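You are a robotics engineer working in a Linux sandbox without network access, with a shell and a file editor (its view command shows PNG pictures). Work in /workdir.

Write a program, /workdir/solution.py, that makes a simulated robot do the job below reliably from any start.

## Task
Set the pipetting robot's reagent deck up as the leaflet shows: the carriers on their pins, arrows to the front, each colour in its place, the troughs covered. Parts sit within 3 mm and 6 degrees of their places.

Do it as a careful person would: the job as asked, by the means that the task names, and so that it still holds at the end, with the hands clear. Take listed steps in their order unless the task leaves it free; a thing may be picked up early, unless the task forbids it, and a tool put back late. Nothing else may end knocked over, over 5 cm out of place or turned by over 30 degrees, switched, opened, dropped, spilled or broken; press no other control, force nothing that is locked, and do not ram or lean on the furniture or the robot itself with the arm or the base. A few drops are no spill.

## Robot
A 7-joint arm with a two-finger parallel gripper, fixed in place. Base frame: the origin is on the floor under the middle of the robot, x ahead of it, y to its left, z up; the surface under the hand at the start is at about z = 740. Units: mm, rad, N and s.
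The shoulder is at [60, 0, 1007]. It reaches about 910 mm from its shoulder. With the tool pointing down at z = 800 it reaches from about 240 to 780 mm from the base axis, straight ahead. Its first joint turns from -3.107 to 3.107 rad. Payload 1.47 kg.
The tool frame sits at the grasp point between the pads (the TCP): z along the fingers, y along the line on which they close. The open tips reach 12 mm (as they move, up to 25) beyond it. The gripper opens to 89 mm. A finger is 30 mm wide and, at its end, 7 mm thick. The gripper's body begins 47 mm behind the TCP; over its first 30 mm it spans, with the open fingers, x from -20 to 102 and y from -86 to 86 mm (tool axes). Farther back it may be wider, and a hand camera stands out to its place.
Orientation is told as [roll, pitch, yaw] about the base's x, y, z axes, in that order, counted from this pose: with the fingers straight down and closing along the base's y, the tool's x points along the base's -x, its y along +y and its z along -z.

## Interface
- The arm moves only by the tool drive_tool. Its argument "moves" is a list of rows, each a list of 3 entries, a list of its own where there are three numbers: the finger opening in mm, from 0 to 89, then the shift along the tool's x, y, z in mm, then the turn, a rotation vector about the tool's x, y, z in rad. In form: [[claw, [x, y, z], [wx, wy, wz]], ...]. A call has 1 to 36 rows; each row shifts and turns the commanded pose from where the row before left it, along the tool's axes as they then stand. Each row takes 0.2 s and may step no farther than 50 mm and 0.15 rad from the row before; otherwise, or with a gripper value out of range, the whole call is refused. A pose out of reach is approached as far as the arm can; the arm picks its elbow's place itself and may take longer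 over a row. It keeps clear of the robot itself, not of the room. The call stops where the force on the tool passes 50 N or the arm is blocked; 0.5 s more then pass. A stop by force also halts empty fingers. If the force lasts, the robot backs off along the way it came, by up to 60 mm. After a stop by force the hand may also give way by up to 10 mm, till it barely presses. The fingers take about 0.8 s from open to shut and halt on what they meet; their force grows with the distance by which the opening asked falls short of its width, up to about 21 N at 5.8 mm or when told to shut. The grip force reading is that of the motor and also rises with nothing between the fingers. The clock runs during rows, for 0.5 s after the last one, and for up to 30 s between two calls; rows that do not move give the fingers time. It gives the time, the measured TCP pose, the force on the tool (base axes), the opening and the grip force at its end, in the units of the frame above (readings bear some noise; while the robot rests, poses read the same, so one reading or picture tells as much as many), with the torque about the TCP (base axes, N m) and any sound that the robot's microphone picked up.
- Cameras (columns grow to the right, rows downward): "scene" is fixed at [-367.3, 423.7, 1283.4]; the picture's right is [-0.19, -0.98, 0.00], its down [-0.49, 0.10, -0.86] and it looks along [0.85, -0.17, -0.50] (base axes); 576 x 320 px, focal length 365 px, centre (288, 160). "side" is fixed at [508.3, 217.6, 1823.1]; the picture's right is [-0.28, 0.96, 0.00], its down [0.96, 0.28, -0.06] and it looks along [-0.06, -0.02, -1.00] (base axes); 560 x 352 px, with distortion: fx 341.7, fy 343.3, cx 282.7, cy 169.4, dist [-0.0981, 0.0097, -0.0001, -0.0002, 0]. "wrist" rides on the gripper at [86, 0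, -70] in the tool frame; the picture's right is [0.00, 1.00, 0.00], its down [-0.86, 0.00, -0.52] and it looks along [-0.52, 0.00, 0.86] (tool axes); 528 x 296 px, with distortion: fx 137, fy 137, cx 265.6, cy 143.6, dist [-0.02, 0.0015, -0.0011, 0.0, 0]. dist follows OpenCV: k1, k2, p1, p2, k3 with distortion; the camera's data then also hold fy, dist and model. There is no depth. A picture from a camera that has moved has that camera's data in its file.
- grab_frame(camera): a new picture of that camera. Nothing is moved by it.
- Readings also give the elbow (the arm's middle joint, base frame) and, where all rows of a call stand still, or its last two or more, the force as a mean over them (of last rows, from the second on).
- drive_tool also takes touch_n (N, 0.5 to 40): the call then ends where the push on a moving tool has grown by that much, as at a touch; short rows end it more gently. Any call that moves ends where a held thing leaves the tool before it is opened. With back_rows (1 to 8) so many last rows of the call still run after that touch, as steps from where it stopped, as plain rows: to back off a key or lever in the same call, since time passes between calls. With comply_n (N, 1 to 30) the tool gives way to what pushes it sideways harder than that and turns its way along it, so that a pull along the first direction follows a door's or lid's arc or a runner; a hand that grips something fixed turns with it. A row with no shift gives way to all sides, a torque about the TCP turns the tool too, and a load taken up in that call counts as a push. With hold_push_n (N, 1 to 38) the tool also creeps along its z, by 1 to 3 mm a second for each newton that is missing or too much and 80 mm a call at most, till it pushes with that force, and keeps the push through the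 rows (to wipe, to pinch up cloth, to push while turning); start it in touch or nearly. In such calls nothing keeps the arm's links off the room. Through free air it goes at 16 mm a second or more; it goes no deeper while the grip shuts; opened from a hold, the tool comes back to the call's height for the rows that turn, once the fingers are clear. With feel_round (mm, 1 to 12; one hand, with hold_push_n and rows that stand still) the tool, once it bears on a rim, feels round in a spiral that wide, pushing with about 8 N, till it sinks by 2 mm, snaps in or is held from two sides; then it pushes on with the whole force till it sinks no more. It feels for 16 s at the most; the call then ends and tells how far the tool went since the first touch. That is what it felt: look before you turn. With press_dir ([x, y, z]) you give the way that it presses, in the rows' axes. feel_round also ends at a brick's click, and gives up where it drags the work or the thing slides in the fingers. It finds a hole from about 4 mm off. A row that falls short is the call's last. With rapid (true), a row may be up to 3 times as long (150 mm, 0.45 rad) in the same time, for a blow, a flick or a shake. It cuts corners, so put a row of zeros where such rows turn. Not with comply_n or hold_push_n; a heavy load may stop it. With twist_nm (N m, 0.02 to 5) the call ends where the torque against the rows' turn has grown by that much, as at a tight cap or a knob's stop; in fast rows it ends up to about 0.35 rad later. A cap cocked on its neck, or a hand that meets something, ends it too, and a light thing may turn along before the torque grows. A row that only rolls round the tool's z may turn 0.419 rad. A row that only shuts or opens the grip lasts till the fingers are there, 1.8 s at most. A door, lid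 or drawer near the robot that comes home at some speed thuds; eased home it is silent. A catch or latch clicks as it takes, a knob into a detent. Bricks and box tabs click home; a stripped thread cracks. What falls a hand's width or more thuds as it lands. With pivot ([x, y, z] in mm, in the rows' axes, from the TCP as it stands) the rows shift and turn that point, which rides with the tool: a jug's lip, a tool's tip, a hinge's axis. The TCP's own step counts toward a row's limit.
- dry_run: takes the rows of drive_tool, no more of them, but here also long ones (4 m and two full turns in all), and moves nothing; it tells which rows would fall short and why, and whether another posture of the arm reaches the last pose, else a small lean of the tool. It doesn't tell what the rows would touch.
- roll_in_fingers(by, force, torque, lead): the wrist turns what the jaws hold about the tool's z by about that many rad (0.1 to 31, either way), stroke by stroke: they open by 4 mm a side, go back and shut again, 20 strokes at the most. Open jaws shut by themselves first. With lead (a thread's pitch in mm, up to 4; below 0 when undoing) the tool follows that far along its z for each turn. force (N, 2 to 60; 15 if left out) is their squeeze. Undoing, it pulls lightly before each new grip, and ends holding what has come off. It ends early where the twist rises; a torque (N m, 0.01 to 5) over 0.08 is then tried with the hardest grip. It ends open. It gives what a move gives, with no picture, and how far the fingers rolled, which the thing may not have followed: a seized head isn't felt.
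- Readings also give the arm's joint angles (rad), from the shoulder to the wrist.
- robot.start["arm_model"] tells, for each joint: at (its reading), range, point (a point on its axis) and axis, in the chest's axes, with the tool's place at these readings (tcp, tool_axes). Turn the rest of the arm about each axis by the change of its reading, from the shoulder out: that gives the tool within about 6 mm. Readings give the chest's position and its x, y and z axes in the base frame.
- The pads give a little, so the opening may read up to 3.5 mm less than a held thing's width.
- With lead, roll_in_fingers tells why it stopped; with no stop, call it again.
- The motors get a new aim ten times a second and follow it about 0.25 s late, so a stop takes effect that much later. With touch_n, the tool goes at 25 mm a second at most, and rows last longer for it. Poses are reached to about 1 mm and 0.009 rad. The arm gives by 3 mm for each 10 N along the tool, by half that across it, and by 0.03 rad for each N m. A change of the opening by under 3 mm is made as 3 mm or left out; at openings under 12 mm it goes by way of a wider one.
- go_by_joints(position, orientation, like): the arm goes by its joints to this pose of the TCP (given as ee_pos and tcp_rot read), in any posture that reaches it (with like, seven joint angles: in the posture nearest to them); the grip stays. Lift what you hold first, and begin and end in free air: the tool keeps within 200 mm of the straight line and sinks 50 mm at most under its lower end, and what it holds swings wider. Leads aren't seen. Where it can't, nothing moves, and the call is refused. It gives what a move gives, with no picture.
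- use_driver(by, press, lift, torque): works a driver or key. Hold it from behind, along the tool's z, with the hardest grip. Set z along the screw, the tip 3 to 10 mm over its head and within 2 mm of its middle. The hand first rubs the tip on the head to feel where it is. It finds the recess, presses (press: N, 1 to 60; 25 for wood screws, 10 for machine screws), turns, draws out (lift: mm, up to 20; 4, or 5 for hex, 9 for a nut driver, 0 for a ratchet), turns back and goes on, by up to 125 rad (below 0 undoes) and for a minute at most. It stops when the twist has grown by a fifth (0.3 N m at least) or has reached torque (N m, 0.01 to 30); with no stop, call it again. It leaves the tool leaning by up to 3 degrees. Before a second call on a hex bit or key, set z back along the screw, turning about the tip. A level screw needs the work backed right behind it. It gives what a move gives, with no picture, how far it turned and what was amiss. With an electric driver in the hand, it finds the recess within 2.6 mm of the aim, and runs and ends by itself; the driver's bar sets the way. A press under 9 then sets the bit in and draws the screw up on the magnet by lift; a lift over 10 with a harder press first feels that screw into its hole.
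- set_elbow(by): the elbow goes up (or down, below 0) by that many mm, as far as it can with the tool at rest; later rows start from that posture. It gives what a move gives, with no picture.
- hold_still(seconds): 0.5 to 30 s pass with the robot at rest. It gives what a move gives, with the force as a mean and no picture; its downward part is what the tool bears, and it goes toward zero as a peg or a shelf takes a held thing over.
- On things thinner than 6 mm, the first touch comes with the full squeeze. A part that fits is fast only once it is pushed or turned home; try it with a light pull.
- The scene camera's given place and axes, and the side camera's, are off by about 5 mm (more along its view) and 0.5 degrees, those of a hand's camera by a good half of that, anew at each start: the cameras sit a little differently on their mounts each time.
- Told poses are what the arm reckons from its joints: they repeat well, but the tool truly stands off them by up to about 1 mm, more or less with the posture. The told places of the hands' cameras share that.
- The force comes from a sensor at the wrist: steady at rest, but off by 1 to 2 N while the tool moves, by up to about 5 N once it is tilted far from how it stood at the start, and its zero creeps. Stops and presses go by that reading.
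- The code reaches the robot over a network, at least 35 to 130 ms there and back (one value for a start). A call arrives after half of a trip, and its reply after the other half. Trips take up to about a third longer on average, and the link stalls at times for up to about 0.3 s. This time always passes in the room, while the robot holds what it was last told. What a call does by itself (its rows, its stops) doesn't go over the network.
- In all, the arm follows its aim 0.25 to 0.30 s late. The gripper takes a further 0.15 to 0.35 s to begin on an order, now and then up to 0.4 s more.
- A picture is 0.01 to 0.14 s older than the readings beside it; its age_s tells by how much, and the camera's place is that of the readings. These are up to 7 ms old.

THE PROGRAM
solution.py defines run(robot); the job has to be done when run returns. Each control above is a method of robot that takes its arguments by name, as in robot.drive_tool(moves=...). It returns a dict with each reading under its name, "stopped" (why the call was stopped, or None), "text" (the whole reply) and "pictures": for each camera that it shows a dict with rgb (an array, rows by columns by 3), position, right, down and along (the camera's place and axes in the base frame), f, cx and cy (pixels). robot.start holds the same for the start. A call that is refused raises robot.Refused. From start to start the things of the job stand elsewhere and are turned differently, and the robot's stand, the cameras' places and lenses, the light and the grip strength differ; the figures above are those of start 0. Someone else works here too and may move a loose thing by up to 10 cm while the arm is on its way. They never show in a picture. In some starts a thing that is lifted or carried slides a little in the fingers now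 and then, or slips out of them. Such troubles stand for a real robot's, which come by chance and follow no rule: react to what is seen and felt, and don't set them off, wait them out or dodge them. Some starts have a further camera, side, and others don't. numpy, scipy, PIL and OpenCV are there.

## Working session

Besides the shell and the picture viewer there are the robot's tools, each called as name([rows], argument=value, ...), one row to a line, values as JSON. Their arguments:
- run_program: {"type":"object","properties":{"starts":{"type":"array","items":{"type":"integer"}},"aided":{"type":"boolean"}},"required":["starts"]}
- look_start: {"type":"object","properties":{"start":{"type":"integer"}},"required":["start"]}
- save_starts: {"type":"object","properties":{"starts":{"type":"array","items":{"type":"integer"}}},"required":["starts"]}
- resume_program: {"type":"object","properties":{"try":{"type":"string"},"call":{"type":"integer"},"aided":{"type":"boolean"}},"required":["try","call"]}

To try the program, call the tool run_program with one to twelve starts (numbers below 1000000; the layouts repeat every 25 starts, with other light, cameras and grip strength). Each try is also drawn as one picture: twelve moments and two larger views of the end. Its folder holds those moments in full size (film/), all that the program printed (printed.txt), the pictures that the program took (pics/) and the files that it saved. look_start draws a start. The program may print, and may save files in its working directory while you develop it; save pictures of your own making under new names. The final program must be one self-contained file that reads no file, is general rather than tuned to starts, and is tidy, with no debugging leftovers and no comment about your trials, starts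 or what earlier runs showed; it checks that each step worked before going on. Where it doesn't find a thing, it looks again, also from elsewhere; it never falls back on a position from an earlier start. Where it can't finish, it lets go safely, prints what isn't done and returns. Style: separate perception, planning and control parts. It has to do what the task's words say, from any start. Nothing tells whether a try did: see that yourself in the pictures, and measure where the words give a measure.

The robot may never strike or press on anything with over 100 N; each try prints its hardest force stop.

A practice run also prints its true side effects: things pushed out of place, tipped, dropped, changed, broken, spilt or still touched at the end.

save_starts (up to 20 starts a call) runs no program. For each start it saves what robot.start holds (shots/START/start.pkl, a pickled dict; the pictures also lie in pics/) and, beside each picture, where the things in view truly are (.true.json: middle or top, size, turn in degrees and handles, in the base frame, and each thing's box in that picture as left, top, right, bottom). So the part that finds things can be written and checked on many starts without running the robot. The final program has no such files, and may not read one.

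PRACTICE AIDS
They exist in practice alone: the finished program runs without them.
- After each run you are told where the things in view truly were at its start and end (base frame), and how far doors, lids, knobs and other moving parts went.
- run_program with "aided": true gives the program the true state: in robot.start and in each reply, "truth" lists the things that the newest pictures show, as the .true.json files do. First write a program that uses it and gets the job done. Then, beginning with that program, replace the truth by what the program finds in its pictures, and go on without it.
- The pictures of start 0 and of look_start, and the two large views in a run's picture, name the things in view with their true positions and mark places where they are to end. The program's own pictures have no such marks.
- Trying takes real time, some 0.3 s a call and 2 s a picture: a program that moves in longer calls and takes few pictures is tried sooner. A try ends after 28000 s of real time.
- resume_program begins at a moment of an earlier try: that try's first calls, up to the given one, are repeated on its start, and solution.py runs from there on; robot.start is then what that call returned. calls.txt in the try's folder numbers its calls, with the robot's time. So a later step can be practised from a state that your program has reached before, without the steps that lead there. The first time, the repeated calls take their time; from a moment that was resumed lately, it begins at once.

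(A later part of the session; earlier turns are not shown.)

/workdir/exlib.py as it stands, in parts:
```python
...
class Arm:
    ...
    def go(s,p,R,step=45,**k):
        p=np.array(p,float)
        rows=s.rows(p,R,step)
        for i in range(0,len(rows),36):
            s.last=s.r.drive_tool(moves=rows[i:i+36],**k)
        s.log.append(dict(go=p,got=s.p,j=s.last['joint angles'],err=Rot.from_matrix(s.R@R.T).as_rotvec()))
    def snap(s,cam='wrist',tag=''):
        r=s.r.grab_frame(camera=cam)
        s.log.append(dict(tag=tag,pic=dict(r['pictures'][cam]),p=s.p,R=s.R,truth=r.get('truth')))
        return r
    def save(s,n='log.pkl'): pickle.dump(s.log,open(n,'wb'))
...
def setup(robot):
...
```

View /workdir/v/g0.png

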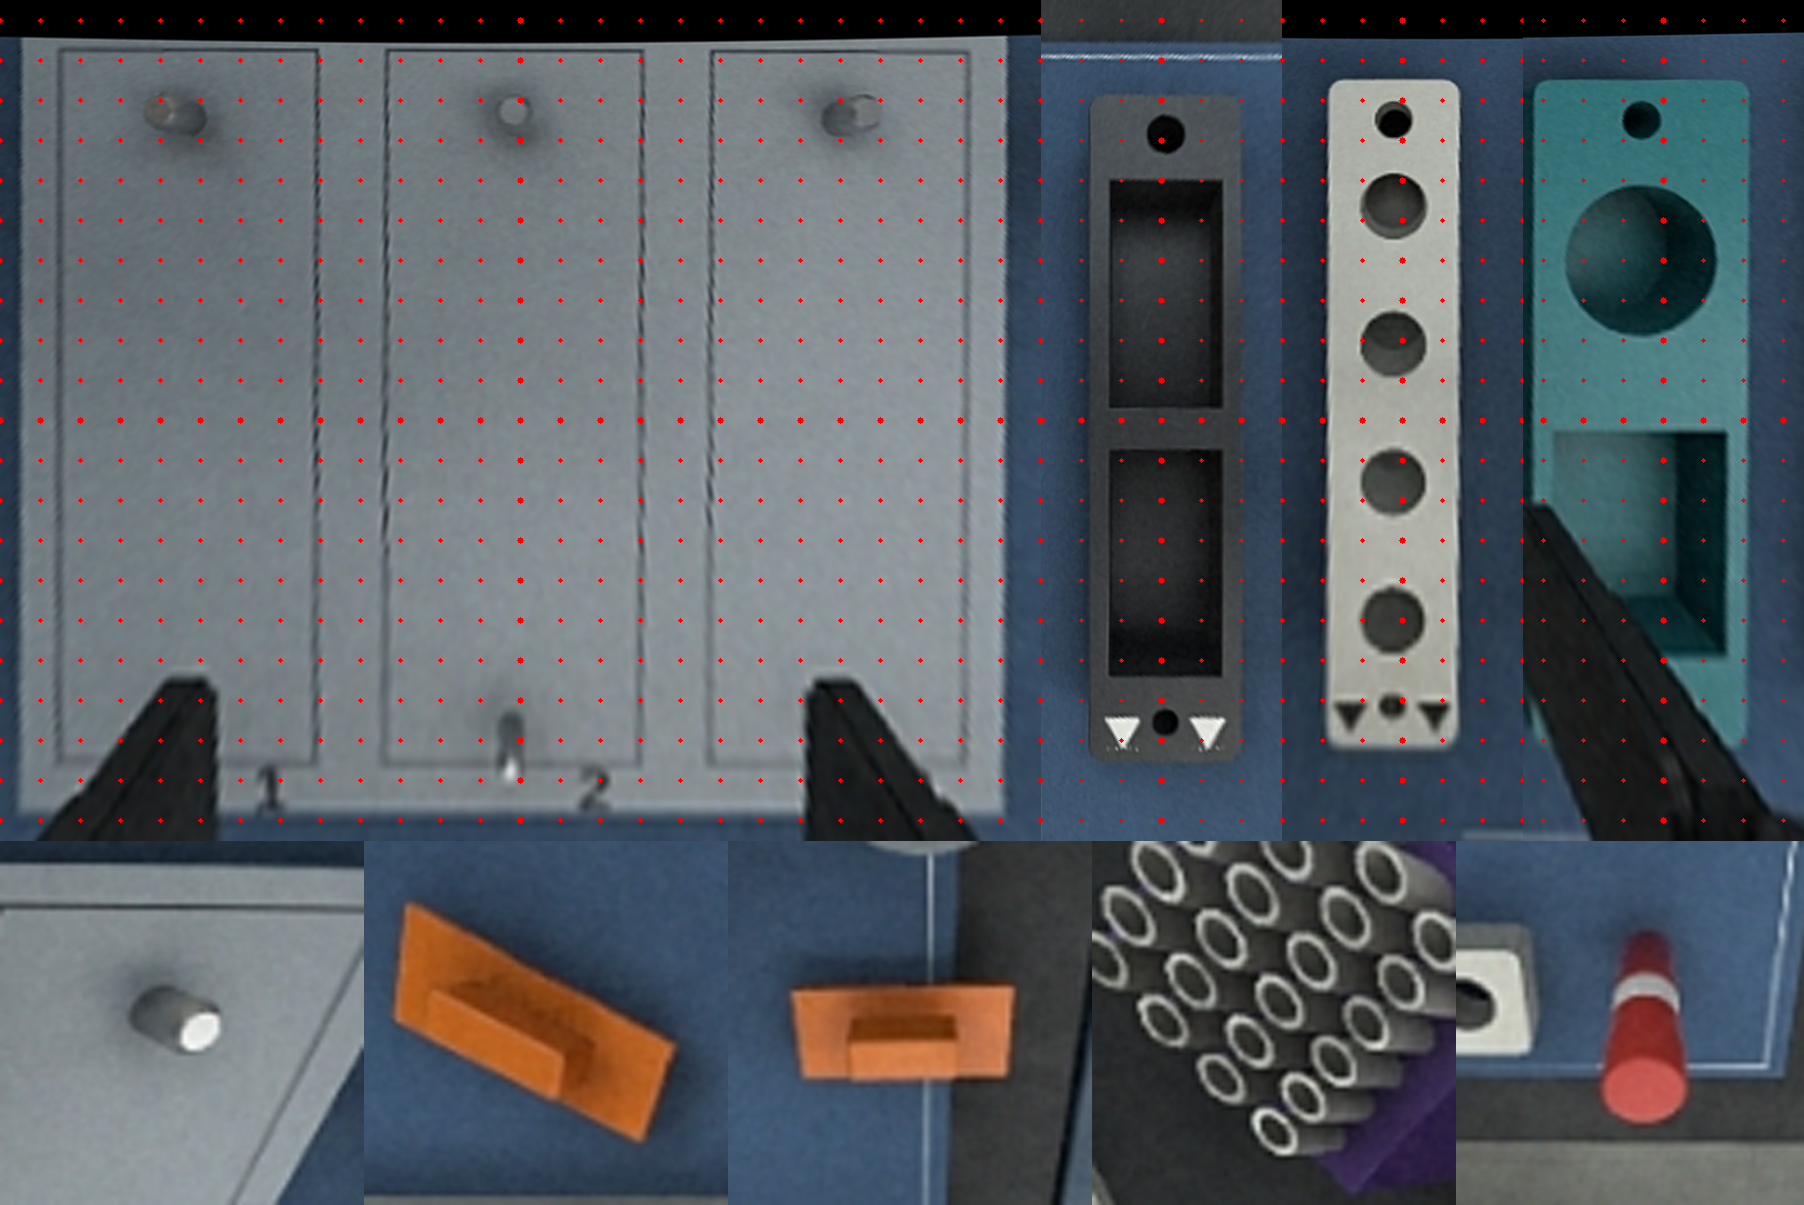

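```bash
cd /workdir; cat > meas.py <<'E'
"""dev only: measure dimensions by multi-view edge fitting"""
import cv2,numpy as np,pickle
from scipy.spatial.transform import Rotation as Rot
from scipy.ndimage import map_coordinates
from scipy.optimize import least_squares
def rv(w): return cv2.Rodrigues(np.asarray(w,float))[0]
class V:
    def __init__(s,pic):
        s.pic=pic;s.img=pic['rgb'].astype(np.float32)
        s.R=np.array([pic['right'],pic['down'],pic['along']]);u,_,vt=np.linalg.svd(s.R);s.R=u@vt
        s.p=np.array(pic['position'])
        s.mask=np.ones(s.img.shape[:2],np.uint8)
        for poly in ([(195,157),(216,157),(222,180),(216,230),(100,296),(60,296),(100,250),(150,200),(170,190)],[(314,157),(335,157),(360,190),(380,200),(430,250),(470,296),(430,296),(314,230),(308,180)],[(130,226),(400,226),(430,296),(100,296)]):
            cv2.fillPoly(s.mask,[np.array(poly)],0)
        s.mask=cv2.erode(s.mask,np.ones((9,9)),borderValue=0)
    def pose(s,c): return rv(c[3:6])@s.R, s.p+s.R.T@c[:3]
    def proj(s,P,c):
        R,p=s.pose(c);q=(P-p)@R.T;pic=s.pic
        z=np.maximum(q[...,2],1)
        x,y=q[...,0]/z,q[...,1]/z
        k1,k2,p1,p2,k3=pic['dist'];r=np.minimum(x*x+y*y,8);g=1+k1*r+k2*r*r
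        ex=c[6:] if len(c)>6 else (0,0,0,0)
        f=1+ex[2]/100;g=g+ex[3]/100*r
        return np.stack([pic['f']*f*(x*g+2*p1*x*y+p2*(r+2*x*x))+pic['cx']+ex[0],pic['fy']*f*(y*g+p1*(r+2*y*y)+2*p2*x*y)+pic['cy']+ex[1]],-1)
def rect(cx,cy,w,h,z,inset=3,n=14,top=True,hole=False):
    P=[];T=[];N=[]
    for (ax,sg) in ((0,1),(0,-1),(1,1),(1,-1)):
        L=(h,w)[ax]/2-inset;t=np.linspace(-L,L,n);p=np.zeros((n,3));p[:,ax]=sg*(w,h)[ax]/2;p[:,1-ax]=t
        P.append(p+[cx,cy,z]);T.append(np.tile(np.eye(3)[1-ax],(n,1)));N.append(np.tile(np.eye(3)[ax]*sg*(-1 if hole else 1),(n,1)))
    P,T,N=map(np.vstack,(P,T,N));return np.hstack([P,T,N,np.full((len(P),1),0 if top else 1)])
def circ(cx,cy,d,z,n=20,top=True,hole=False):
    a=np.arange(n)*2*np.pi/n;u=np.stack([np.cos(a),np.sin(a),0*a],1)
    return np.hstack([u*d/2+[cx,cy,z],np.stack([-u[:,1],u[:,0],0*a],1),u*(-1 if hole else 1),np.full((n,1),0 if top else 1)])
def place(E,x,y,yaw):
    R=rv([0,0,np.radians(yaw)]);return np.hstack([E[:,:3]@R.T+[x,y,0],E[:,3:6]@R.T,E[:,6:9]@R.T,E[:,9:]])
def find(v,uv,n,rng):
    t=np.arange(-rng-1,rng+1.01,.25);tg=np.stack([-n[:,1],n[:,0]],1)
    prof=0
    for o in(-1,0,1):
        q=uv[:,None]+t[None,:,None]*n[:,None]+o*tg[:,None]
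        prof=prof+np.stack([map_coordinates(v.img[...,k],[q[...,1],q[...,0]],order=1) for k in range(3)],-1)/3
    g=np.linalg.norm(prof[:,6:]-prof[:,:-6],axis=2);tt=t[3:-3]
    w=g*np.exp(-.5*(tt/(rng*.9))**2)
    pk=np.zeros_like(g,bool);pk[:,1:-1]=(g[:,1:-1]>=g[:,2:])&(g[:,1:-1]>g[:,:-2])
    i=np.clip(np.argmax(w*pk,1),1,len(tt)-2);r=np.arange(len(i))
    a,b,c=g[r,i-1],g[r,i],g[r,i+1]
    d=tt[i]+.25*np.clip(.5*(a-c)/np.minimum(a-2*b+c,-1e-6),-1,1)
    return d,b*pk[r,i]
def solve(views,model,x0,calib=None,sched=(5,3,2,1.5,1.5),maxd=260,free=None,minv=10):
    names=list(x0);x=np.array([x0[k] for k in names],float)
    nc=0 if calib is not None else (free or 6)
    x=np.r_[x,np.zeros(nc)]
    un=lambda x:(dict(zip(names,x)),calib if calib is not None else x[len(names):])
    xs=x.copy()
    for rng in sched:
        p,c=un(x);E=model(p);obs=[]
        for v in views:
            cp=v.pose(c)[1];uv=v.proj(E[:,:3],c);tg=v.proj(E[:,:3]+.3*E[:,3:6],c)-uv
            ln=np.linalg.norm(tg,axis=1);tg/=ln[:,None]+1e-9;n=np.stack([tg[:,1],-tg[:,0]],1)
            d=cp-E[:,:3];dist=np.linalg.norm(d,axis=1)
            ok=(uv>3).all(1)&(uv<[524,292]).all(1)&(dist<maxd)&((E[:,9]==0)|((d*E[:,6:9]).sum(1)>.2*dist))
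            ok[ok]&=v.mask[uv[ok,1].astype(int),uv[ok,0].astype(int)]>0
            i=np.where(ok)[0]
            if len(i)<3:continue
            o,s=find(v,uv[i],n[i],rng);k=s>minv
            obs.append((v,i[k],uv[i][k]+o[k,None]*n[i][k],n[i][k]))
        def res(x):
            p,c=un(x);E=model(p)
            return np.concatenate([((v.proj(E[i,:3],c)-u)*n).sum(1) for v,i,u,n in obs]+[(x-xs)*.01])
        r=least_squares(res,x,loss='cauchy',f_scale=rng/4,x_scale='jac',max_nfev=15);x=r.x
    p,c=un(x);f=r.fun
    print('n',len(f),'mad',np.round(1.48*np.median(abs(f)),3),{k:round(float(v),2) for k,v in p.items()})
    return p,c,obs
E
cat > m1.py <<'E'
from meas import *
L=[l for l in pickle.load(open('runs/005_start22/log.pkl','rb')) if 'pic' in l]
VS=[V(l['pic']) for l in L]
def deck(p): return place(rect(0,0,250,200,p['z'],n=30),p['x'],p['y'],p['yaw'])
def vc(p): return place(np.vstack([rect(0,0,p['vw'],p['vl'],p['vz'],6),circ(0,p['by'],p['bd'],p['vz']),circ(0,p['fy'],p['fd'],p['vz'])]+[circ(0,p['v0']+k*p['pitch'],p['vd'],p['vz']) for k in(-1.5,-.5,.5,1.5)]),p['vx'],p['vy'],p['vyaw'])
def tc(p): return place(np.vstack([rect(0,0,p['tw'],p['tl'],p['tz'],6),circ(0,p['by'],p['bd'],p['tz']),circ(0,p['cy'],p['cd'],p['tz'],30),rect(0,p['ry'],p['rw'],p['rl'],p['tz'])]),p['tx'],p['ty'],p['tyaw'])
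def kc(p): return place(np.vstack([rect(0,0,p['kw'],p['kl'],p['kz'],6),circ(0,p['by'],p['bd'],p['kz']),rect(0,p['p1'],p['pw'],p['pl'],p['kz']),rect(0,p['p2'],p['pw'],p['pl'],p['kz'])]),p['kx'],p['ky'],p['kyaw'])
p,c,_=solve(VS[1:17],deck,dict(x=425,y=-70,yaw=-90,z=760),sched=(7,5,3,2,1.5));print(c)
c0=c
x0=dict(p,vw=34,vl=174,vz=768,by=77,bd=9.6,fy=-77,fd=6.6,v0=0,pitch=36,vd=17,vx=425,vy=217,vyaw=-90,tw=56,tl=174,tz=768,cy=41,cd=39,ry=-34,rw=45,rl=59,tx=425,ty=128,tyaw=-90,kw=40,kl=174,kz=768,p1=35,p2=-35,pw=29,pl=59,kx=425,ky=295,kyaw=-90)
al=lambda p:np.vstack([deck(p),vc(p),tc(p),kc(p)])
p,c,_=solve(VS[1:26],al,x0,calib=c,sched=(3,2))
p,c,_=solve(VS[1:26],al,p,sched=(4,3,2,1.5,1.5));print(c)
pickle.dump((p,c),open('c22.pkl','wb'))
p,c,_=solve(VS[1:26],al,p,sched=(4,3,2,1.5,1.5),free=10);print(c)
E
time python3 m1.py
```

```text
n 1052 mad 0.222 {'x': 425.2, 'y': -70.35, 'yaw': -90.03, 'z': 762.05}
[ 2.11207585e+00  8.18433574e-01 -4.20416633e+00  1.97721285e-03
 -5.57955219e-04  1.09968558e-03]
n 4604 mad 0.273 {'x': 425.2, 'y': -70.39, 'yaw': -90.03, 'z': 762.08, 'vw': 34.05, 'vl': 174.33, 'vz': 767.65, 'by': 76.64, 'bd': 9.71, 'fy': -76.58, 'fd': 6.43, 'v0': 0.01, 'pitch': 36.08, 'vd': 17.06, 'vx': 425.15, 'vy': 216.93, 'vyaw': -90.07, 'tw': 55.96, 'tl': 174.21, 'tz': 767.65, 'cy': 40.08, 'cd': 39.06, 'ry': -34.05, 'rw': 45.36, 'rl': 59.36, 'tx': 425.19, 'ty': 127.82, 'tyaw': -89.99, 'kw': 39.77, 'kl': 173.74, 'kz': 767.81, 'p1': 35.03, 'p2': -35.1, 'pw': 29.41, 'pl': 59.22, 'kx': 425.19, 'ky': 294.99, 'kyaw': -90.05}
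n 4589 mad 0.269 {'x': 425.18, 'y': -70.38, 'yaw': -90.05, 'z': 761.52, 'vw': 34.02, 'vl': 174.19, 'vz': 767.25, 'by': 76.58, 'bd': 9.68, 'fy': -83.57, 'fd': 8.67, 'v0': -0.01, 'pitch': 36.05, 'vd': 17.03, 'vx': 425.08, 'vy': 216.94, 'vyaw': -90.05, 'tw': 55.93, 'tl': 174.11, 'tz': 767.18, 'cy': 40.06, 'cd': 39.03, 'ry': -34.04, 'rw': 45.29, 'rl': 59.31, 'tx': 425.12, 'ty': 127.85, 'tyaw': -90.05, 'kw': 39.78, 'kl': 173.55, 'kz': 767.42, 'p1': 34.99, 'p2': -35.05, 'pw': 29.37, 'pl': 59.2, 'kx': 425.16, 'ky': 294.89, 'kyaw': -90.06}
[ 2.31745445e+00  6.71392747e-01 -3.70616192e+00  1.89917116e-03
  1.80786241e-04  1.50032639e-03]
n 4598 mad 0.243 {'x': 425.18, 'y': -70.36, 'yaw': -90.05, 'z': 761.46, 'vw': 34.03, 'vl': 174.2, 'vz': 767.16, 'by': 76.58, 'bd': 9.69, 'fy': -83.58, 'fd': 8.47, 'v0': -0.05, 'pitch': 36.05, 'vd': 17.03, 'vx': 425.1, 'vy': 216.96, 'vyaw': -90.05, 'tw': 55.92, 'tl': 174.11, 'tz': 767.1, 'cy': 40.04, 'cd': 39.08, 'ry': -34.09, 'rw': 45.33, 'rl': 59.33, 'tx': 425.12, 'ty': 127.91, 'tyaw': -90.04, 'kw': 39.79, 'kl': 173.57, 'kz': 767.35, 'p1': 34.97, 'p2': -35.08, 'pw': 29.35, 'pl': 59.2, 'kx': 425.17, 'ky': 294.89, 'kyaw': -90.05}
[ 2.17598209e+00  3.14026646e-01 -3.19729456e+00 -1.32102657e-03
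  6.04888956e-04  1.41488420e-03 -2.31260832e-01 -8.44551179e-01
 -2.63030983e-01  1.05828432e-02]
real	0m11.026s
user	0m19.288s
sys	0m0.277s
```

```bash
cd /workdir; cat > m2.py <<'E'
from meas import *
L=[l for l in pickle.load(open('runs/005_start22/log.pkl','rb')) if 'pic' in l]
VS=[V(l['pic']) for l in L]
c=np.array([2.18,.31,-3.2,-1.32e-3,6.05e-4,1.41e-3,-.23,-.845,-.263,.01])
def show(vs,E,ctr,name,half=45,k=4,n=5):
    ims=[]
    for v in vs:
        u0=v.proj(np.array(ctr,float),c).astype(int)
        M=np.array([[k,0,k*(half-u0[0])],[0,k,k*(half-u0[1])]],float)
        im=cv2.warpAffine(v.pic['rgb'][...,::-1].copy(),M,(2*half*k,2*half*k),flags=cv2.INTER_CUBIC)
        for u in v.proj(E[:,:3],c): cv2.circle(im,tuple(np.round((u-u0+half)*k).astype(int).tolist()),1,(0,255,0),-1)
        ims.append(im)
    return np.hstack(ims[:n])
rows=[]
def lanes(p): return place(np.vstack([circ(p['lx']*k+p['ox'],p['by'],p['bd'],p['z'],12) for k in(-1,0,1)]+[circ(p['lx']*k+p['ox'],p['fy'],p['fd'],p['z'],12) for k in(-1,0,1)]),425.18,-70.36,-90.05)
p,_,_=solve(VS[1:17],lanes,dict(lx=80,ox=0,by=76.5,fy=-76.5,bd=7.5,fd=4.5,z=775),calib=c,sched=(2,1.5,1.5),maxd=200,minv=5)
E=lanes(p);E=np.vstack([E,place(np.vstack([circ(80*k,76.5,9,762,12) for k in(-1,0,1)]+[circ(80*k,-76.5,6,762,12) for k in(-1,0,1)]),425.18,-70.36,-90.05)])
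rows.append(np.hstack([show([VS[7]],E,(501.7,-150,768),'',15,12),show([VS[8]],E,(501.7,-70,768),'',15,12),show([VS[12]],E,(501.7,10,768),'',15,12),show([VS[11]],E,(348.7,10,768),'',15,12),show([VS[10]],E,(348.7,-150,768),'',15,12)]))
def tr(p): return place(np.vstack([rect(0,0,p['w'],p['l'],p['z']),rect(0,0,p['wi'],p['li'],p['z']),rect(0,0,p['wb'],p['lb'],747.4,top=False)]),p['x'],p['y'],p['yaw'])
p,_,_=solve(VS[26:41],tr,dict(x=495,y=-245,yaw=-90,w=28,l=58,wi=22,li=52,wb=28,lb=58,z=787.4),calib=c,sched=(2,1.5,1.5),maxd=200)
rows.append(show(VS[26:31],tr(p),(495,-245,770),''))
def lid(p): return place(np.vstack([rect(0,0,p['w'],p['l'],p['z']),rect(0,0,p['wi'],p['li'],p['zt'],2)]),p['x'],p['y'],p['yaw'])
p,_,_=solve(VS[31:41],lid,dict(x=452,y=-466,yaw=-179,w=28,l=58,wi=10,li=26,z=757,zt=770.4),calib=c,sched=(3,2,1.5,1.5),maxd=200,minv=5)
rows.append(show(VS[31:36],lid(p),(452,-466,760),'',30,6))
def cup(p): return place(np.vstack([circ(0,0,p['d'],p['z'],30),circ(0,0,p['di'],p['z'],30),circ(0,0,p['db'],747.4,30,top=False)]),p['x'],p['y'],0)
p,_,_=solve(VS[31:56],cup,dict(x=531,y=-470,d=38,di=32,db=38,z=801.4),calib=c,sched=(3,2,1.5,1.5),maxd=200,minv=5)
rows.append(show(VS[51:56],cup(p),(531,-470,780),''))
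def rack(p): return place(np.vstack([rect(0,0,p['w'],p['l'],p['z']),rect(0,0,p['wb'],p['lb'],739.4,top=False)]+[circ(i*p['px'],j*p['py'],p['d'],p['zt'],8) for i in(-1.5,-.5,.5,1.5) for j in (-2.5,-1.5,-.5,.5,1.5,2.5)]),p['x'],p['y'],p['yaw'])
p,_,_=solve(VS[46:56],rack,dict(x=640,y=-368,yaw=-148,w=44,l=58,wb=44,lb=58,z=771,px=9,py=9,d=7,zt=785.4),calib=c,sched=(3,2,1.5,1.5),maxd=200,minv=5)
rows.append(show(VS[46:51],rack(p),(640,-368,765),''))
def vial(p): return place(np.vstack([circ(0,0,p['d'],p['z'],30),circ(0,0,p['db'],747.4,30,top=False),circ(0,0,p['db'],p['z1'],30,top=False),circ(0,0,p['db'],p['z2'],30,top=False)]),p['x'],p['y'],0)
p,_,_=solve(VS[41:46],vial,dict(x=323,y=-435,d=18,db=16,z=806.4,z1=775,z2=787),calib=c,sched=(3,2,1.5,1.5),maxd=200,minv=5)
rows.append(show(VS[41:46],vial(p),(323,-435,785),''))
cv2.imwrite('v/g0.png',np.vstack(rows))
E
time python3 m2.py
```

```text
n 589 mad 0.288 {'lx': 82.19, 'ox': -0.01, 'by': 76.53, 'fy': -76.5, 'bd': 5.94, 'fd': 2.83, 'z': 774.12}
n 789 mad 0.252 {'x': 495.21, 'y': -245.74, 'yaw': -90.14, 'w': 27.99, 'l': 58.07, 'wi': 22.07, 'li': 52.0, 'wb': 26.52, 'lb': 57.02, 'z': 787.15}
n 831 mad 0.271 {'x': 451.97, 'y': -466.87, 'yaw': -179.41, 'w': 28.16, 'l': 58.06, 'wi': 11.29, 'li': 26.47, 'z': 756.85, 'zt': 769.59}
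n 921 mad 0.309 {'x': 531.15, 'y': -470.6, 'd': 38.01, 'di': 33.2, 'db': 36.64, 'z': 801.44}
n 1645 mad 0.319 {'x': 639.97, 'y': -368.96, 'yaw': -147.75, 'w': 43.79, 'l': 57.79, 'wb': 42.3, 'lb': 56.44, 'z': 775.21, 'px': 8.97, 'py': 8.95, 'd': 7.0, 'zt': 785.82}
n 275 mad 0.281 {'x': 323.17, 'y': -435.72, 'd': 17.52, 'db': 13.97, 'z': 805.98, 'z1': 770.96, 'z2': 780.64}
real	0m2.091s
user	0m2.798s
sys	0m0.200s
```

View /workdir/v/g0.png

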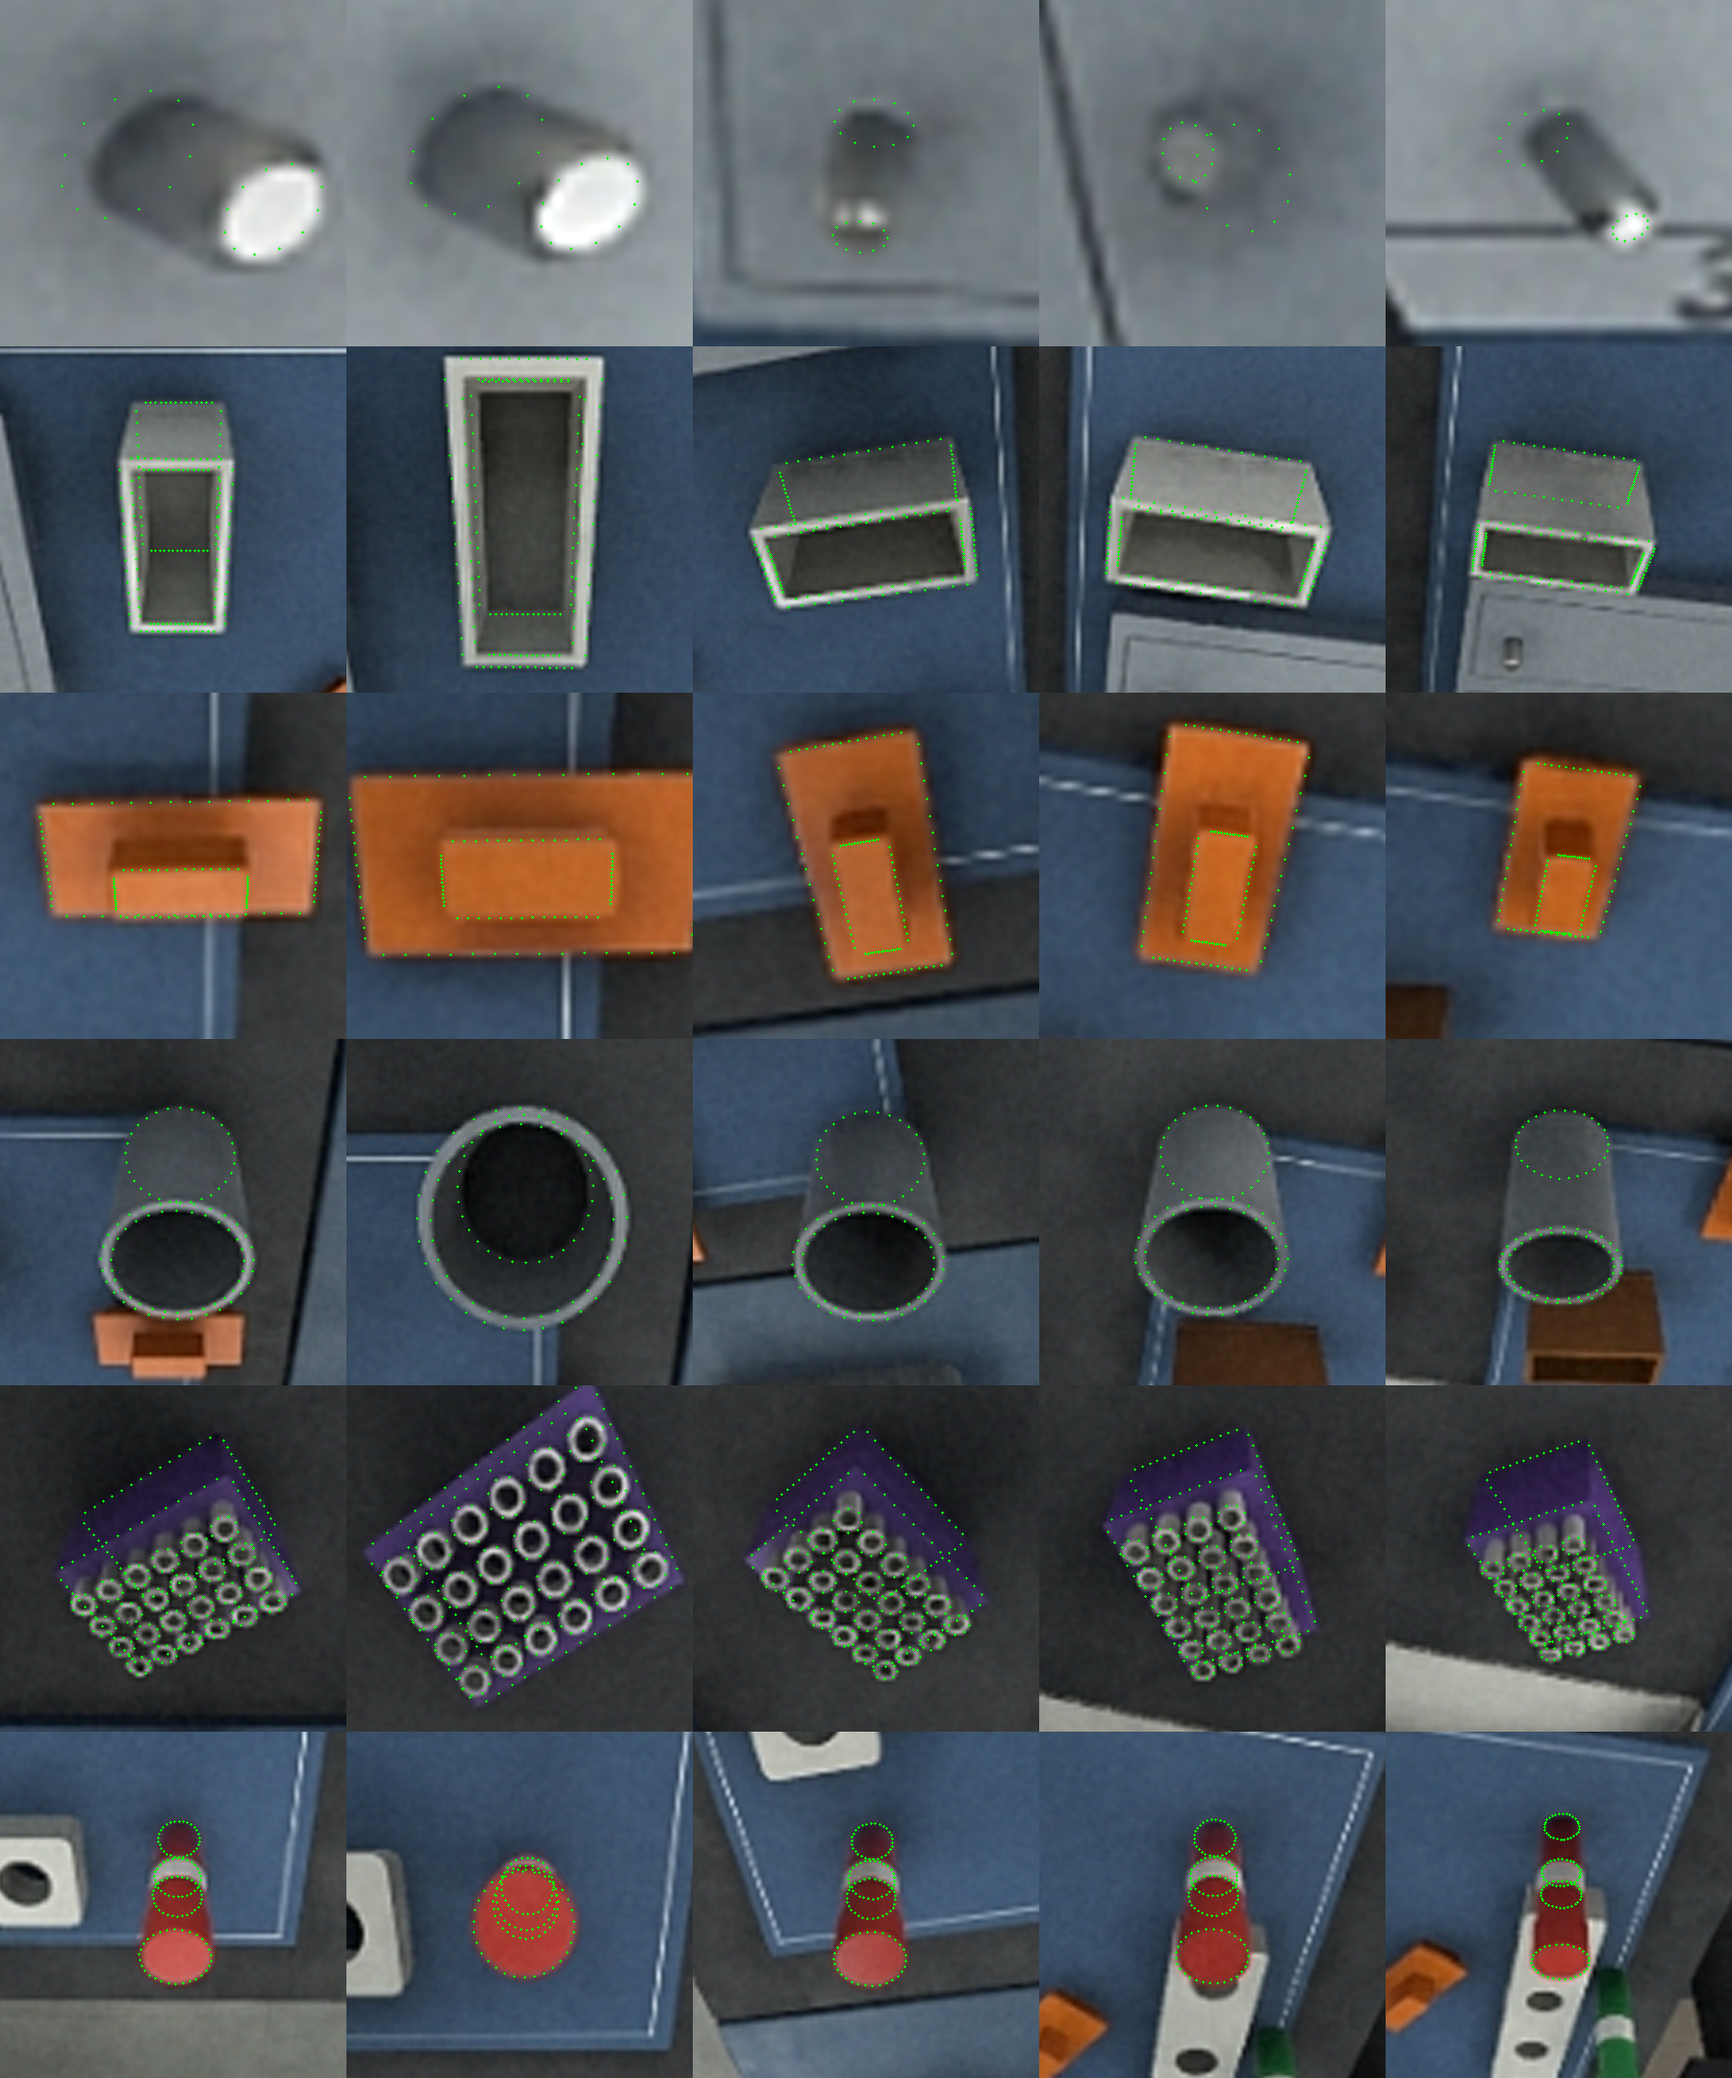

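```bash
cd /workdir; cat shots/22/pics/000_scene.json; echo; cat exlib.py > solution.py; cat >> solution.py <<'E'
def ext(w): return 12+np.sqrt(55**2-(w/2-8.98)**2)-42.04
def run(robot):
    a,things,W,Rt=setup(robot)
    def st(tag): print(tag,a.last['time_s'],a.last['ee_pos'],a.last['force'],a.last['wrist_torque'],a.last['gripper_width'],a.last['finger_force'],a.last['stopped'],[k for k in a.last if k not in known])
    known=set(a.last)|{'truth',"joints allow a turn about the tool's z of"}
    def grip(w):
        a.claw=w;a.last=robot.drive_tool(moves=[[w,[0,0,0],[0,0,0]]]*2)
    def find(n,k=0): return [t for t in things if t['name']==n][k]
    def move(t,w,tip,dest,zt,round_=False,tag=''):
        c=np.array(t['centre']);foot=t['foot_top_z'][0]
        yaw=0 if round_ else (np.radians(t['yaw'])+np.pi/2+np.pi/2)%np.pi-np.pi/2
        R=Rt(yaw);h=tip+ext(w)
        a.claw=w+14
        a.go([c[0],c[1],890],R);a.go([c[0],c[1],foot+h+50],R);a.snap(tag=tag+' hover')
        a.go([c[0],c[1],foot+h],R,step=15);a.go([c[0],c[1],foot+h],R);a.snap(tag=tag+' open')
        grip(0);st(tag+' grip');a.snap(tag=tag+' shut')
        a.go([c[0],c[1],900],R);st('lift');a.snap(tag=tag+' lifted')
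        p=W(dest[0],dest[1],900);a.go(p,Rt(0))
        p[2]=zt+h+5
        a.go(p,Rt(0),step=25)
        for i in range(3):
            a.go(p,Rt(0));print('   err',np.round(a.p-p,2),np.round(Rot.from_matrix(a.R@Rt(0).T).as_rotvec(),4))
        a.snap(tag=tag+' over');st('over')
        a.last=robot.drive_tool(moves=[[0,[0,0,3],[0,0,0]]]*12,touch_n=8);st('down');print('   foot at',a.p[2]-h)
        a.snap(tag=tag+' down')
        grip(w+12);st('open')
        a.go([p[0],p[1],890],Rt(0));a.snap(tag=tag+' done')
    move(find('trough carrier'),40,3,(-82,0),775,tag='kc')
    move(find('vial carrier'),34,3,(0,0),775,tag='vc')
    move(find('tip carrier'),56,3,(82,0),775,tag='tc')
    move(find('reagent trough',0),28,20,(-82,-35),782,tag='tr')
    move(find('reagent trough',1),28,20,(-82,35),782,tag='tr')
    move(find('trough lid',1),11,11,(-82,-35),810,tag='lid')
    move(find('trough lid',0),11,11,(-82,35),810,tag='lid')
    move(find('dye vial',0),18,36,(0,-54),782,True,tag='vial')
    move(find('pipette tip rack'),44,19,(82,-34),782,tag='rack')
    move(find('used tip cup'),38,30,(82,40),782,True,tag='cup')
    s=robot.start['pictures']['scene']
    p=np.array(s['position'])+450*np.array(s['along'])
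    print('show',p)
    p=np.array([p[0],p[1],p[2]-90])
    a.go([425,-200,1000],Rt(0))
    for w,y in [(89,0),(89,-1.57),(30,-1.57),(30,-.7),(30,0),(0,.7)]:
        a.claw=w;a.go(p,Rt(y));grip(w);a.snap('scene','hand%d'%w);a.snap('wrist','hand%d'%w);st('hand')
    a.save()
E
```

```text
{"position": [-56.8, -897.4, 1172.0], "right": [0.8699, -0.4933, 0.0], "down": [-0.1604, -0.2829, -0.9456], "along": [0.4665, 0.8226, -0.3252], "f": 439.6, "cx": 288.0, "cy": 160.0, "age_s": 0.055}
```

run_program(starts=[22], aided=true)

```text
start 22: the program ran to its end; ended at 234 s after 236 calls; force stops 0; side effects: none; picture: runs/006_start22/film.png
truly, at the start (base frame, mm): deck plate middle [425.0, -70.0, 761.0], turned -90.0 degrees; trough carrier middle [425.0, 295.0, 758.0], turned -90.0 degrees; vial carrier middle [425.0, 217.0, 758.0], turned -90.0 degrees; tip carrier middle [425.0, 128.0, 758.0], turned -90.0 degrees; reagent trough middle [495.0, -245.0, 768.0], turned -90.0 degrees; trough lid middle [452.0, -466.0, 759.0], turned -179.0 degrees; reagent trough middle [503.0, -382.0, 768.0], turned -84.0 degrees; trough lid middle [379.0, -330.0, 759.0], turned -31.0 degrees; dye vial middle [323.0, -435.0, 777.0], turned 74.0 degrees; dye vial middle [251.0, -186.0, 769.0], turned -43.0 degrees; dye vial middle [283.0, -342.0, 777.0], turned -10.0 degrees; dye vial middle [252.0, -145.0, 769.0], turned 119.0 degrees; pipette tip rack middle [640.0, -368.0, 763.0], turned -148.0 degrees; used tip cup middle [531.0, -470.0, 775.0], turned 109.0 degrees; deck kit board middle [410.0, -70.0, 752.0], turned -90.0 degrees; deck leaflet middle [686.0, -85.0, 873.0], turned -93.0 degrees
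truly, at the end (base frame, mm): deck plate middle [425.0, -70.0, 761.0], turned -90.0 degrees; vial carrier middle [425.0, -70.0, 773.0], turned -90.0 degrees; tip carrier middle [425.0, -152.0, 773.0], turned -90.0 degrees; reagent trough middle [390.0, 12.0, 788.0], turned -90.0 degrees; trough lid middle [460.0, 12.0, 812.0], turned -90.0 degrees; reagent trough middle [460.0, 12.0, 788.0], turned -90.0 degrees; trough lid middle [389.0, 12.0, 812.0], turned -90.0 degrees; dye vial middle [370.0, -70.0, 797.0], turned 73.0 degrees; dye vial middle [251.0, -186.0, 769.0], turned -43.0 degrees; dye vial middle [283.0, -342.0, 777.0], turned -10.0 degrees; dye vial middle [252.0, -145.0, 769.0], turned 119.0 degrees; pipette tip rack middle [392.0, -152.0, 791.0], turned -90.0 degrees; used tip cup middle [465.0, -152.0, 795.0], turned 109.0 degrees; draining peg middle [311.0, -610.0, 793.0], turned -90.0 degrees; draining peg middle [311.0, -660.0, 793.0], turned -90.0 degrees; draining peg middle [359.0, -610.0, 793.0], turned -90.0 degrees
was asked; the commanded pose now lies on the row's line, as far along as the tool got ['stopped in row 9']
   foot at 768.8400036363637
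open 168.5 [370.5, -69.6, 829.8] [-0.5, -0.2, 0.2] [0.04, -0.09, 0.0] 30.0 0.1 None ['mean force']
rack grip 180.2 [639.8, -367.9, 781.2] [-0.5, -0.4, 0.1] [0.06, -0.08, 0.0] 44.0 28.1 None ['mean force']
lift 182.2 [639.4, -368.1, 899.1] [-0.6, -0.6, -0.1] [0.1, -0.09, 0.0] 44.0 27.7 None []
   err [ 0.6  0.5 -0.3] [-0.      0.002   0.0046]
   err [-0.2 -0.3  0.8] [-0.005  -0.006  -0.0036]
   err [ 0.  -0.1 -0.4] [ 0.      0.002  -0.0036]
over 189.1 [391.0, -152.1, 829.0] [-0.5, -0.6, 0.1] [0.09, -0.09, 0.0] 44.0 27.6 None []
down 191.5 [391.4, -152.2, 808.9] [-0.9, -0.5, 0.7] [0.12, -0.12, 0.01] 44.0 28.0 stopped in row 9: the force on the tool changed by as much as was asked; the commanded pose now lies on the row's line, as far along as the tool got ['stopped in row 9']
   foot at 766.503312228395
open 193.2 [391.5, -152.2, 808.9] [-0.6, -0.2, 0.2] [0.05, -0.1, 0.01] 56.0 0.1 None ['mean force']
cup grip 201.4 [530.7, -470.5, 802.0] [-0.6, -0.8, 0.7] [0.1, -0.11, 0.0] 37.9 28.3 None ['mean force']
lift 202.7 [531.1, -469.4, 899.9] [-0.8, -0.1, -0.2] [0.03, -0.11, 0.0] 37.9 27.7 None []
   err [0.3  0.5  0.16] [-0.002  -0.002  -0.0004]
   err [ 0.2   0.4  -0.04] [0.001  0.007  0.0004]
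   err [-0.3  -0.6  -0.04] [-0.002  -0.002   0.0004]
over 208.7 [464.7, -152.6, 841.0] [-0.7, -0.6, -0.1] [0.11, -0.1, -0.01] 37.9 27.8 None []
down 211.0 [465.0, -152.5, 822.0] [-0.8, -0.4, 0.8] [0.07, -0.1, 0.0] 37.9 27.8 stopped in row 8: the force on the tool changed by as much as was asked; the commanded pose now lies on the row's line, as far along as the tool got ['stopped in row 8']
   foot at 767.9604326940387
open 212.4 [465.0, -152.5, 822.0] [-0.5, -0.3, 0.3] [0.07, -0.09, 0.0] 49.6 0.1 None ['mean force']
show [ 153.125 -527.23  1025.66 ]
hand 218.3 [152.7, -526.9, 934.8] [-0.5, 0.0, 0.3] [0.01, -0.08, 0.0] 88.8 0.1 None ['mean force']
hand 222.5 [153.6, -527.6, 936.0] [-0.6, -0.2, 0.0] [0.04, -0.09, 0.0] 88.8 0.1 None ['mean force']
hand 225.1 [152.6, -527.4, 935.8] [-0.6, -0.3, 0.5] [0.06, -0.11, 0.01] 29.5 0.1 None ['mean force']
hand 228.2 [153.1, -527.3, 936.1] [-0.6, 0.0, 0.2] [0.0, -0.09, 0.01] 29.5 0.0 None ['mean force']
hand 231.0 [152.8, -526.9, 934.7] [-0.7, -0.5, 0.2] [0.1, -0.11, 0.0] 29.5 0.0 None ['mean force']
hand 233.8 [153.2, -526.9, 936.2] [-0.4, -0.4, -0.1] [0.08, -0.07, 0.0] 0.0 23.4 None ['mean force']
```

```bash
cd /workdir; grep -v err runs/006_start22/printed.txt | grep -E "grip|down|foot" | cut -c1-130 | head -24; grep err runs/006_start22/printed.txt | head -9;  python3 -c "
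import cv2,numpy as np,pickle
L=pickle.load(open('runs/006_start22/log.pkl','rb'))
P=[l for l in L if 'pic' in l]
print([t for t in P[-14]['truth'] if 'carrier' in t['name'] or 'trough' in t['name']])
idx=[i for i,l in enumerate(P) if l['tag'].endswith('over')]
idx=[idx[k] for k in (0,1,2,4,6,7,8,9)]+[i for i,l in enumerate(P) if l['tag'] in('kc shut','vial shut','vial open','cup done')]
ims=[cv2.resize(P[i]['pic']['rgb'][:260,115:415,::-1],None,fx=1.5,fy=1.5,interpolation=cv2.INTER_CUBIC) for i in idx]
cv2.imwrite('v/g0.png',np.vstack([np.hstack(ims[i:i+4]) for i in range(0,len(ims),4)]))
ims=[cv2.resize(l['pic']['rgb'][:,138:438,::-1],None,fx=1.8,fy=1.8,interpolation=cv2.INTER_CUBIC) for l in P[-12::2]]
cv2.imwrite('v/g1.png',np.vstack([np.hstack(ims[i:i+3]) for i in range(0,len(ims),3)]))
"
```

```text
gripper_width: 88.8
kc grip 11.7 [425.3, 295.1, 775.4] [-0.2, -0.1, 0.1] [0.05, 0.05, 0.0] 40.0 27.7 None ['mean force']
down 21.1 [425.3, 12.0, 790.7] [0.5, 0.2, 2.1] [0.04, 0.19, -0.01] 40.0 27.6 stopped in row 8: the force on the tool changed by as
   foot at 763.8553120079554
vc grip 32.1 [424.6, 217.2, 775.2] [-0.2, 0.0, -0.1] [0.05, -0.06, 0.03] 34.0 27.5 None ['mean force']
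down 41.7 [425.3, -70.0, 790.0] [-0.7, -0.2, 1.6] [0.05, 0.15, 0.02] 34.0 27.7 stopped in row 8: the force on the tool changed by 
   foot at 762.6278726752942
tc grip 53.6 [425.0, 128.5, 773.2] [0.0, -0.3, 0.7] [0.04, -0.45, 0.1] 55.6 27.9 None ['mean force']
down 63.2 [425.4, -152.3, 791.6] [-0.5, 0.1, 0.4] [0.02, -0.32, -0.04] 55.6 27.6 stopped in row 7: the force on the tool changed b
   foot at 767.0334151488398
tr grip 72.3 [495.7, -244.8, 793.1] [-0.2, -0.4, 0.7] [0.04, -0.09, 0.01] 28.0 27.8 None ['mean force']
down 82.2 [390.6, 11.9, 813.4] [0.0, -0.4, 0.5] [0.08, -0.02, 0.01] 28.0 27.9 stopped in row 9: the force on the tool changed by a
   foot at 768.6695736733773
tr grip 92.5 [502.5, -381.9, 793.3] [0.0, -0.9, 2.5] [0.05, -0.01, 0.02] 28.0 27.6 None ['mean force']
down 103.8 [460.3, 12.1, 816.7] [-0.9, -0.4, 0.9] [0.08, -0.06, 0.01] 28.0 28.0 stopped in row 8: the force on the tool changed by
   foot at 771.9695736733773
lid grip 113.4 [380.0, -329.6, 783.8] [-0.5, -0.4, 0.0] [0.08, -0.08, 0.0] 12.0 28.2 None ['mean force']
down 124.7 [390.3, 12.4, 836.7] [-0.1, -0.4, 0.8] [0.08, -0.05, 0.0] 12.0 27.2 stopped in row 8: the force on the tool changed by 
   foot at 800.8502049557479
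lid grip 135.0 [452.7, -466.0, 783.5] [-0.7, -0.3, 0.5] [0.03, -0.08, 0.01] 12.0 27.5 None ['mean force']
down 146.8 [460.5, 12.6, 836.6] [-0.3, -0.6, 1.2] [0.03, -0.07, -0.01] 12.0 28.0 stopped in row 8: the force on the tool changed b
   foot at 800.7502049557479
vial grip 157.0 [323.2, -435.7, 809.8] [-0.2, -0.4, 0.3] [0.09, -0.04, 0.0] 17.6 27.5 None ['mean force']
down 167.0 [371.4, -69.8, 829.8] [0.4, 0.3, 0.7] [0.05, -0.06, 0.01] 17.6 27.9 stopped in row 9: the force on the tool changed by 
   err [ 0.2  -1.   -0.44] [ 0.     -0.005   0.0016]
   err [0.   0.3  0.36] [ 0.005   0.004  -0.0004]
   err [ 0.1   0.4  -0.04] [-0.003   0.007   0.0016]
   err [ 0.3  -0.2   0.13] [ 0.003  -0.007  -0.0004]
   err [-0.4   0.3   0.83] [ 0.      0.005  -0.0004]
   err [ 0.7  -0.3  -0.57] [ 0.002  -0.003  -0.0004]
   err [-0.3   0.    0.23] [-0.004   0.002  -0.0016]
   err [-0.1  -0.1  -0.27] [ 0.002  -0.001   0.0036]
   err [0.   0.2  0.23] [ 0.     -0.001   0.0036]
[{'name': 'trough carrier', 'centre': [425.0, 12.0, 773.0], 'size': [40.0, 174.0, 20.0], 'yaw': -90.0, 'tilt': 0, 'foot_top_z': [763.0, 783.0]}, {'name': 'vial carrier', 'centre': [425.0, -70.0, 773.0], 'size': [34.0, 174.0, 20.0], 'yaw': -90.0, 'tilt': 0, 'foot_top_z': [763.0, 783.0]}, {'name': 'tip carrier', 'centre': [425.0, -152.0, 773.0], 'size': [56.0, 174.0, 20.0], 'yaw': -90.0, 'tilt': 0, 'foot_top_z': [763.0, 783.0]}, {'name': 'reagent trough', 'centre': [390.0, 12.0, 788.0], 'size': [28.0, 58.0, 40.0], 'yaw': -90.0, 'tilt': 0, 'foot_top_z': [768.0, 808.0]}, {'name': 'trough lid', 'centre': [460.0, 12.0, 812.0], 'size': [28.0, 58.0, 23.0], 'yaw': -90.0, 'tilt': 0, 'foot_top_z': [801.0, 824.0]}, {'name': 'reagent trough', 'centre': [460.0, 12.0, 788.0], 'size': [28.0, 58.0, 40.0], 'yaw': -90.0, 'tilt': 0, 'foot_top_z':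 [768.0, 808.0]}, {'name': 'trough lid', 'centre': [389.0, 12.0, 812.0], 'size': [28.0, 58.0, 23.0], 'yaw': -90.0, 'tilt': 0, 'foot_top_z': [801.0, 824.0]}]
```

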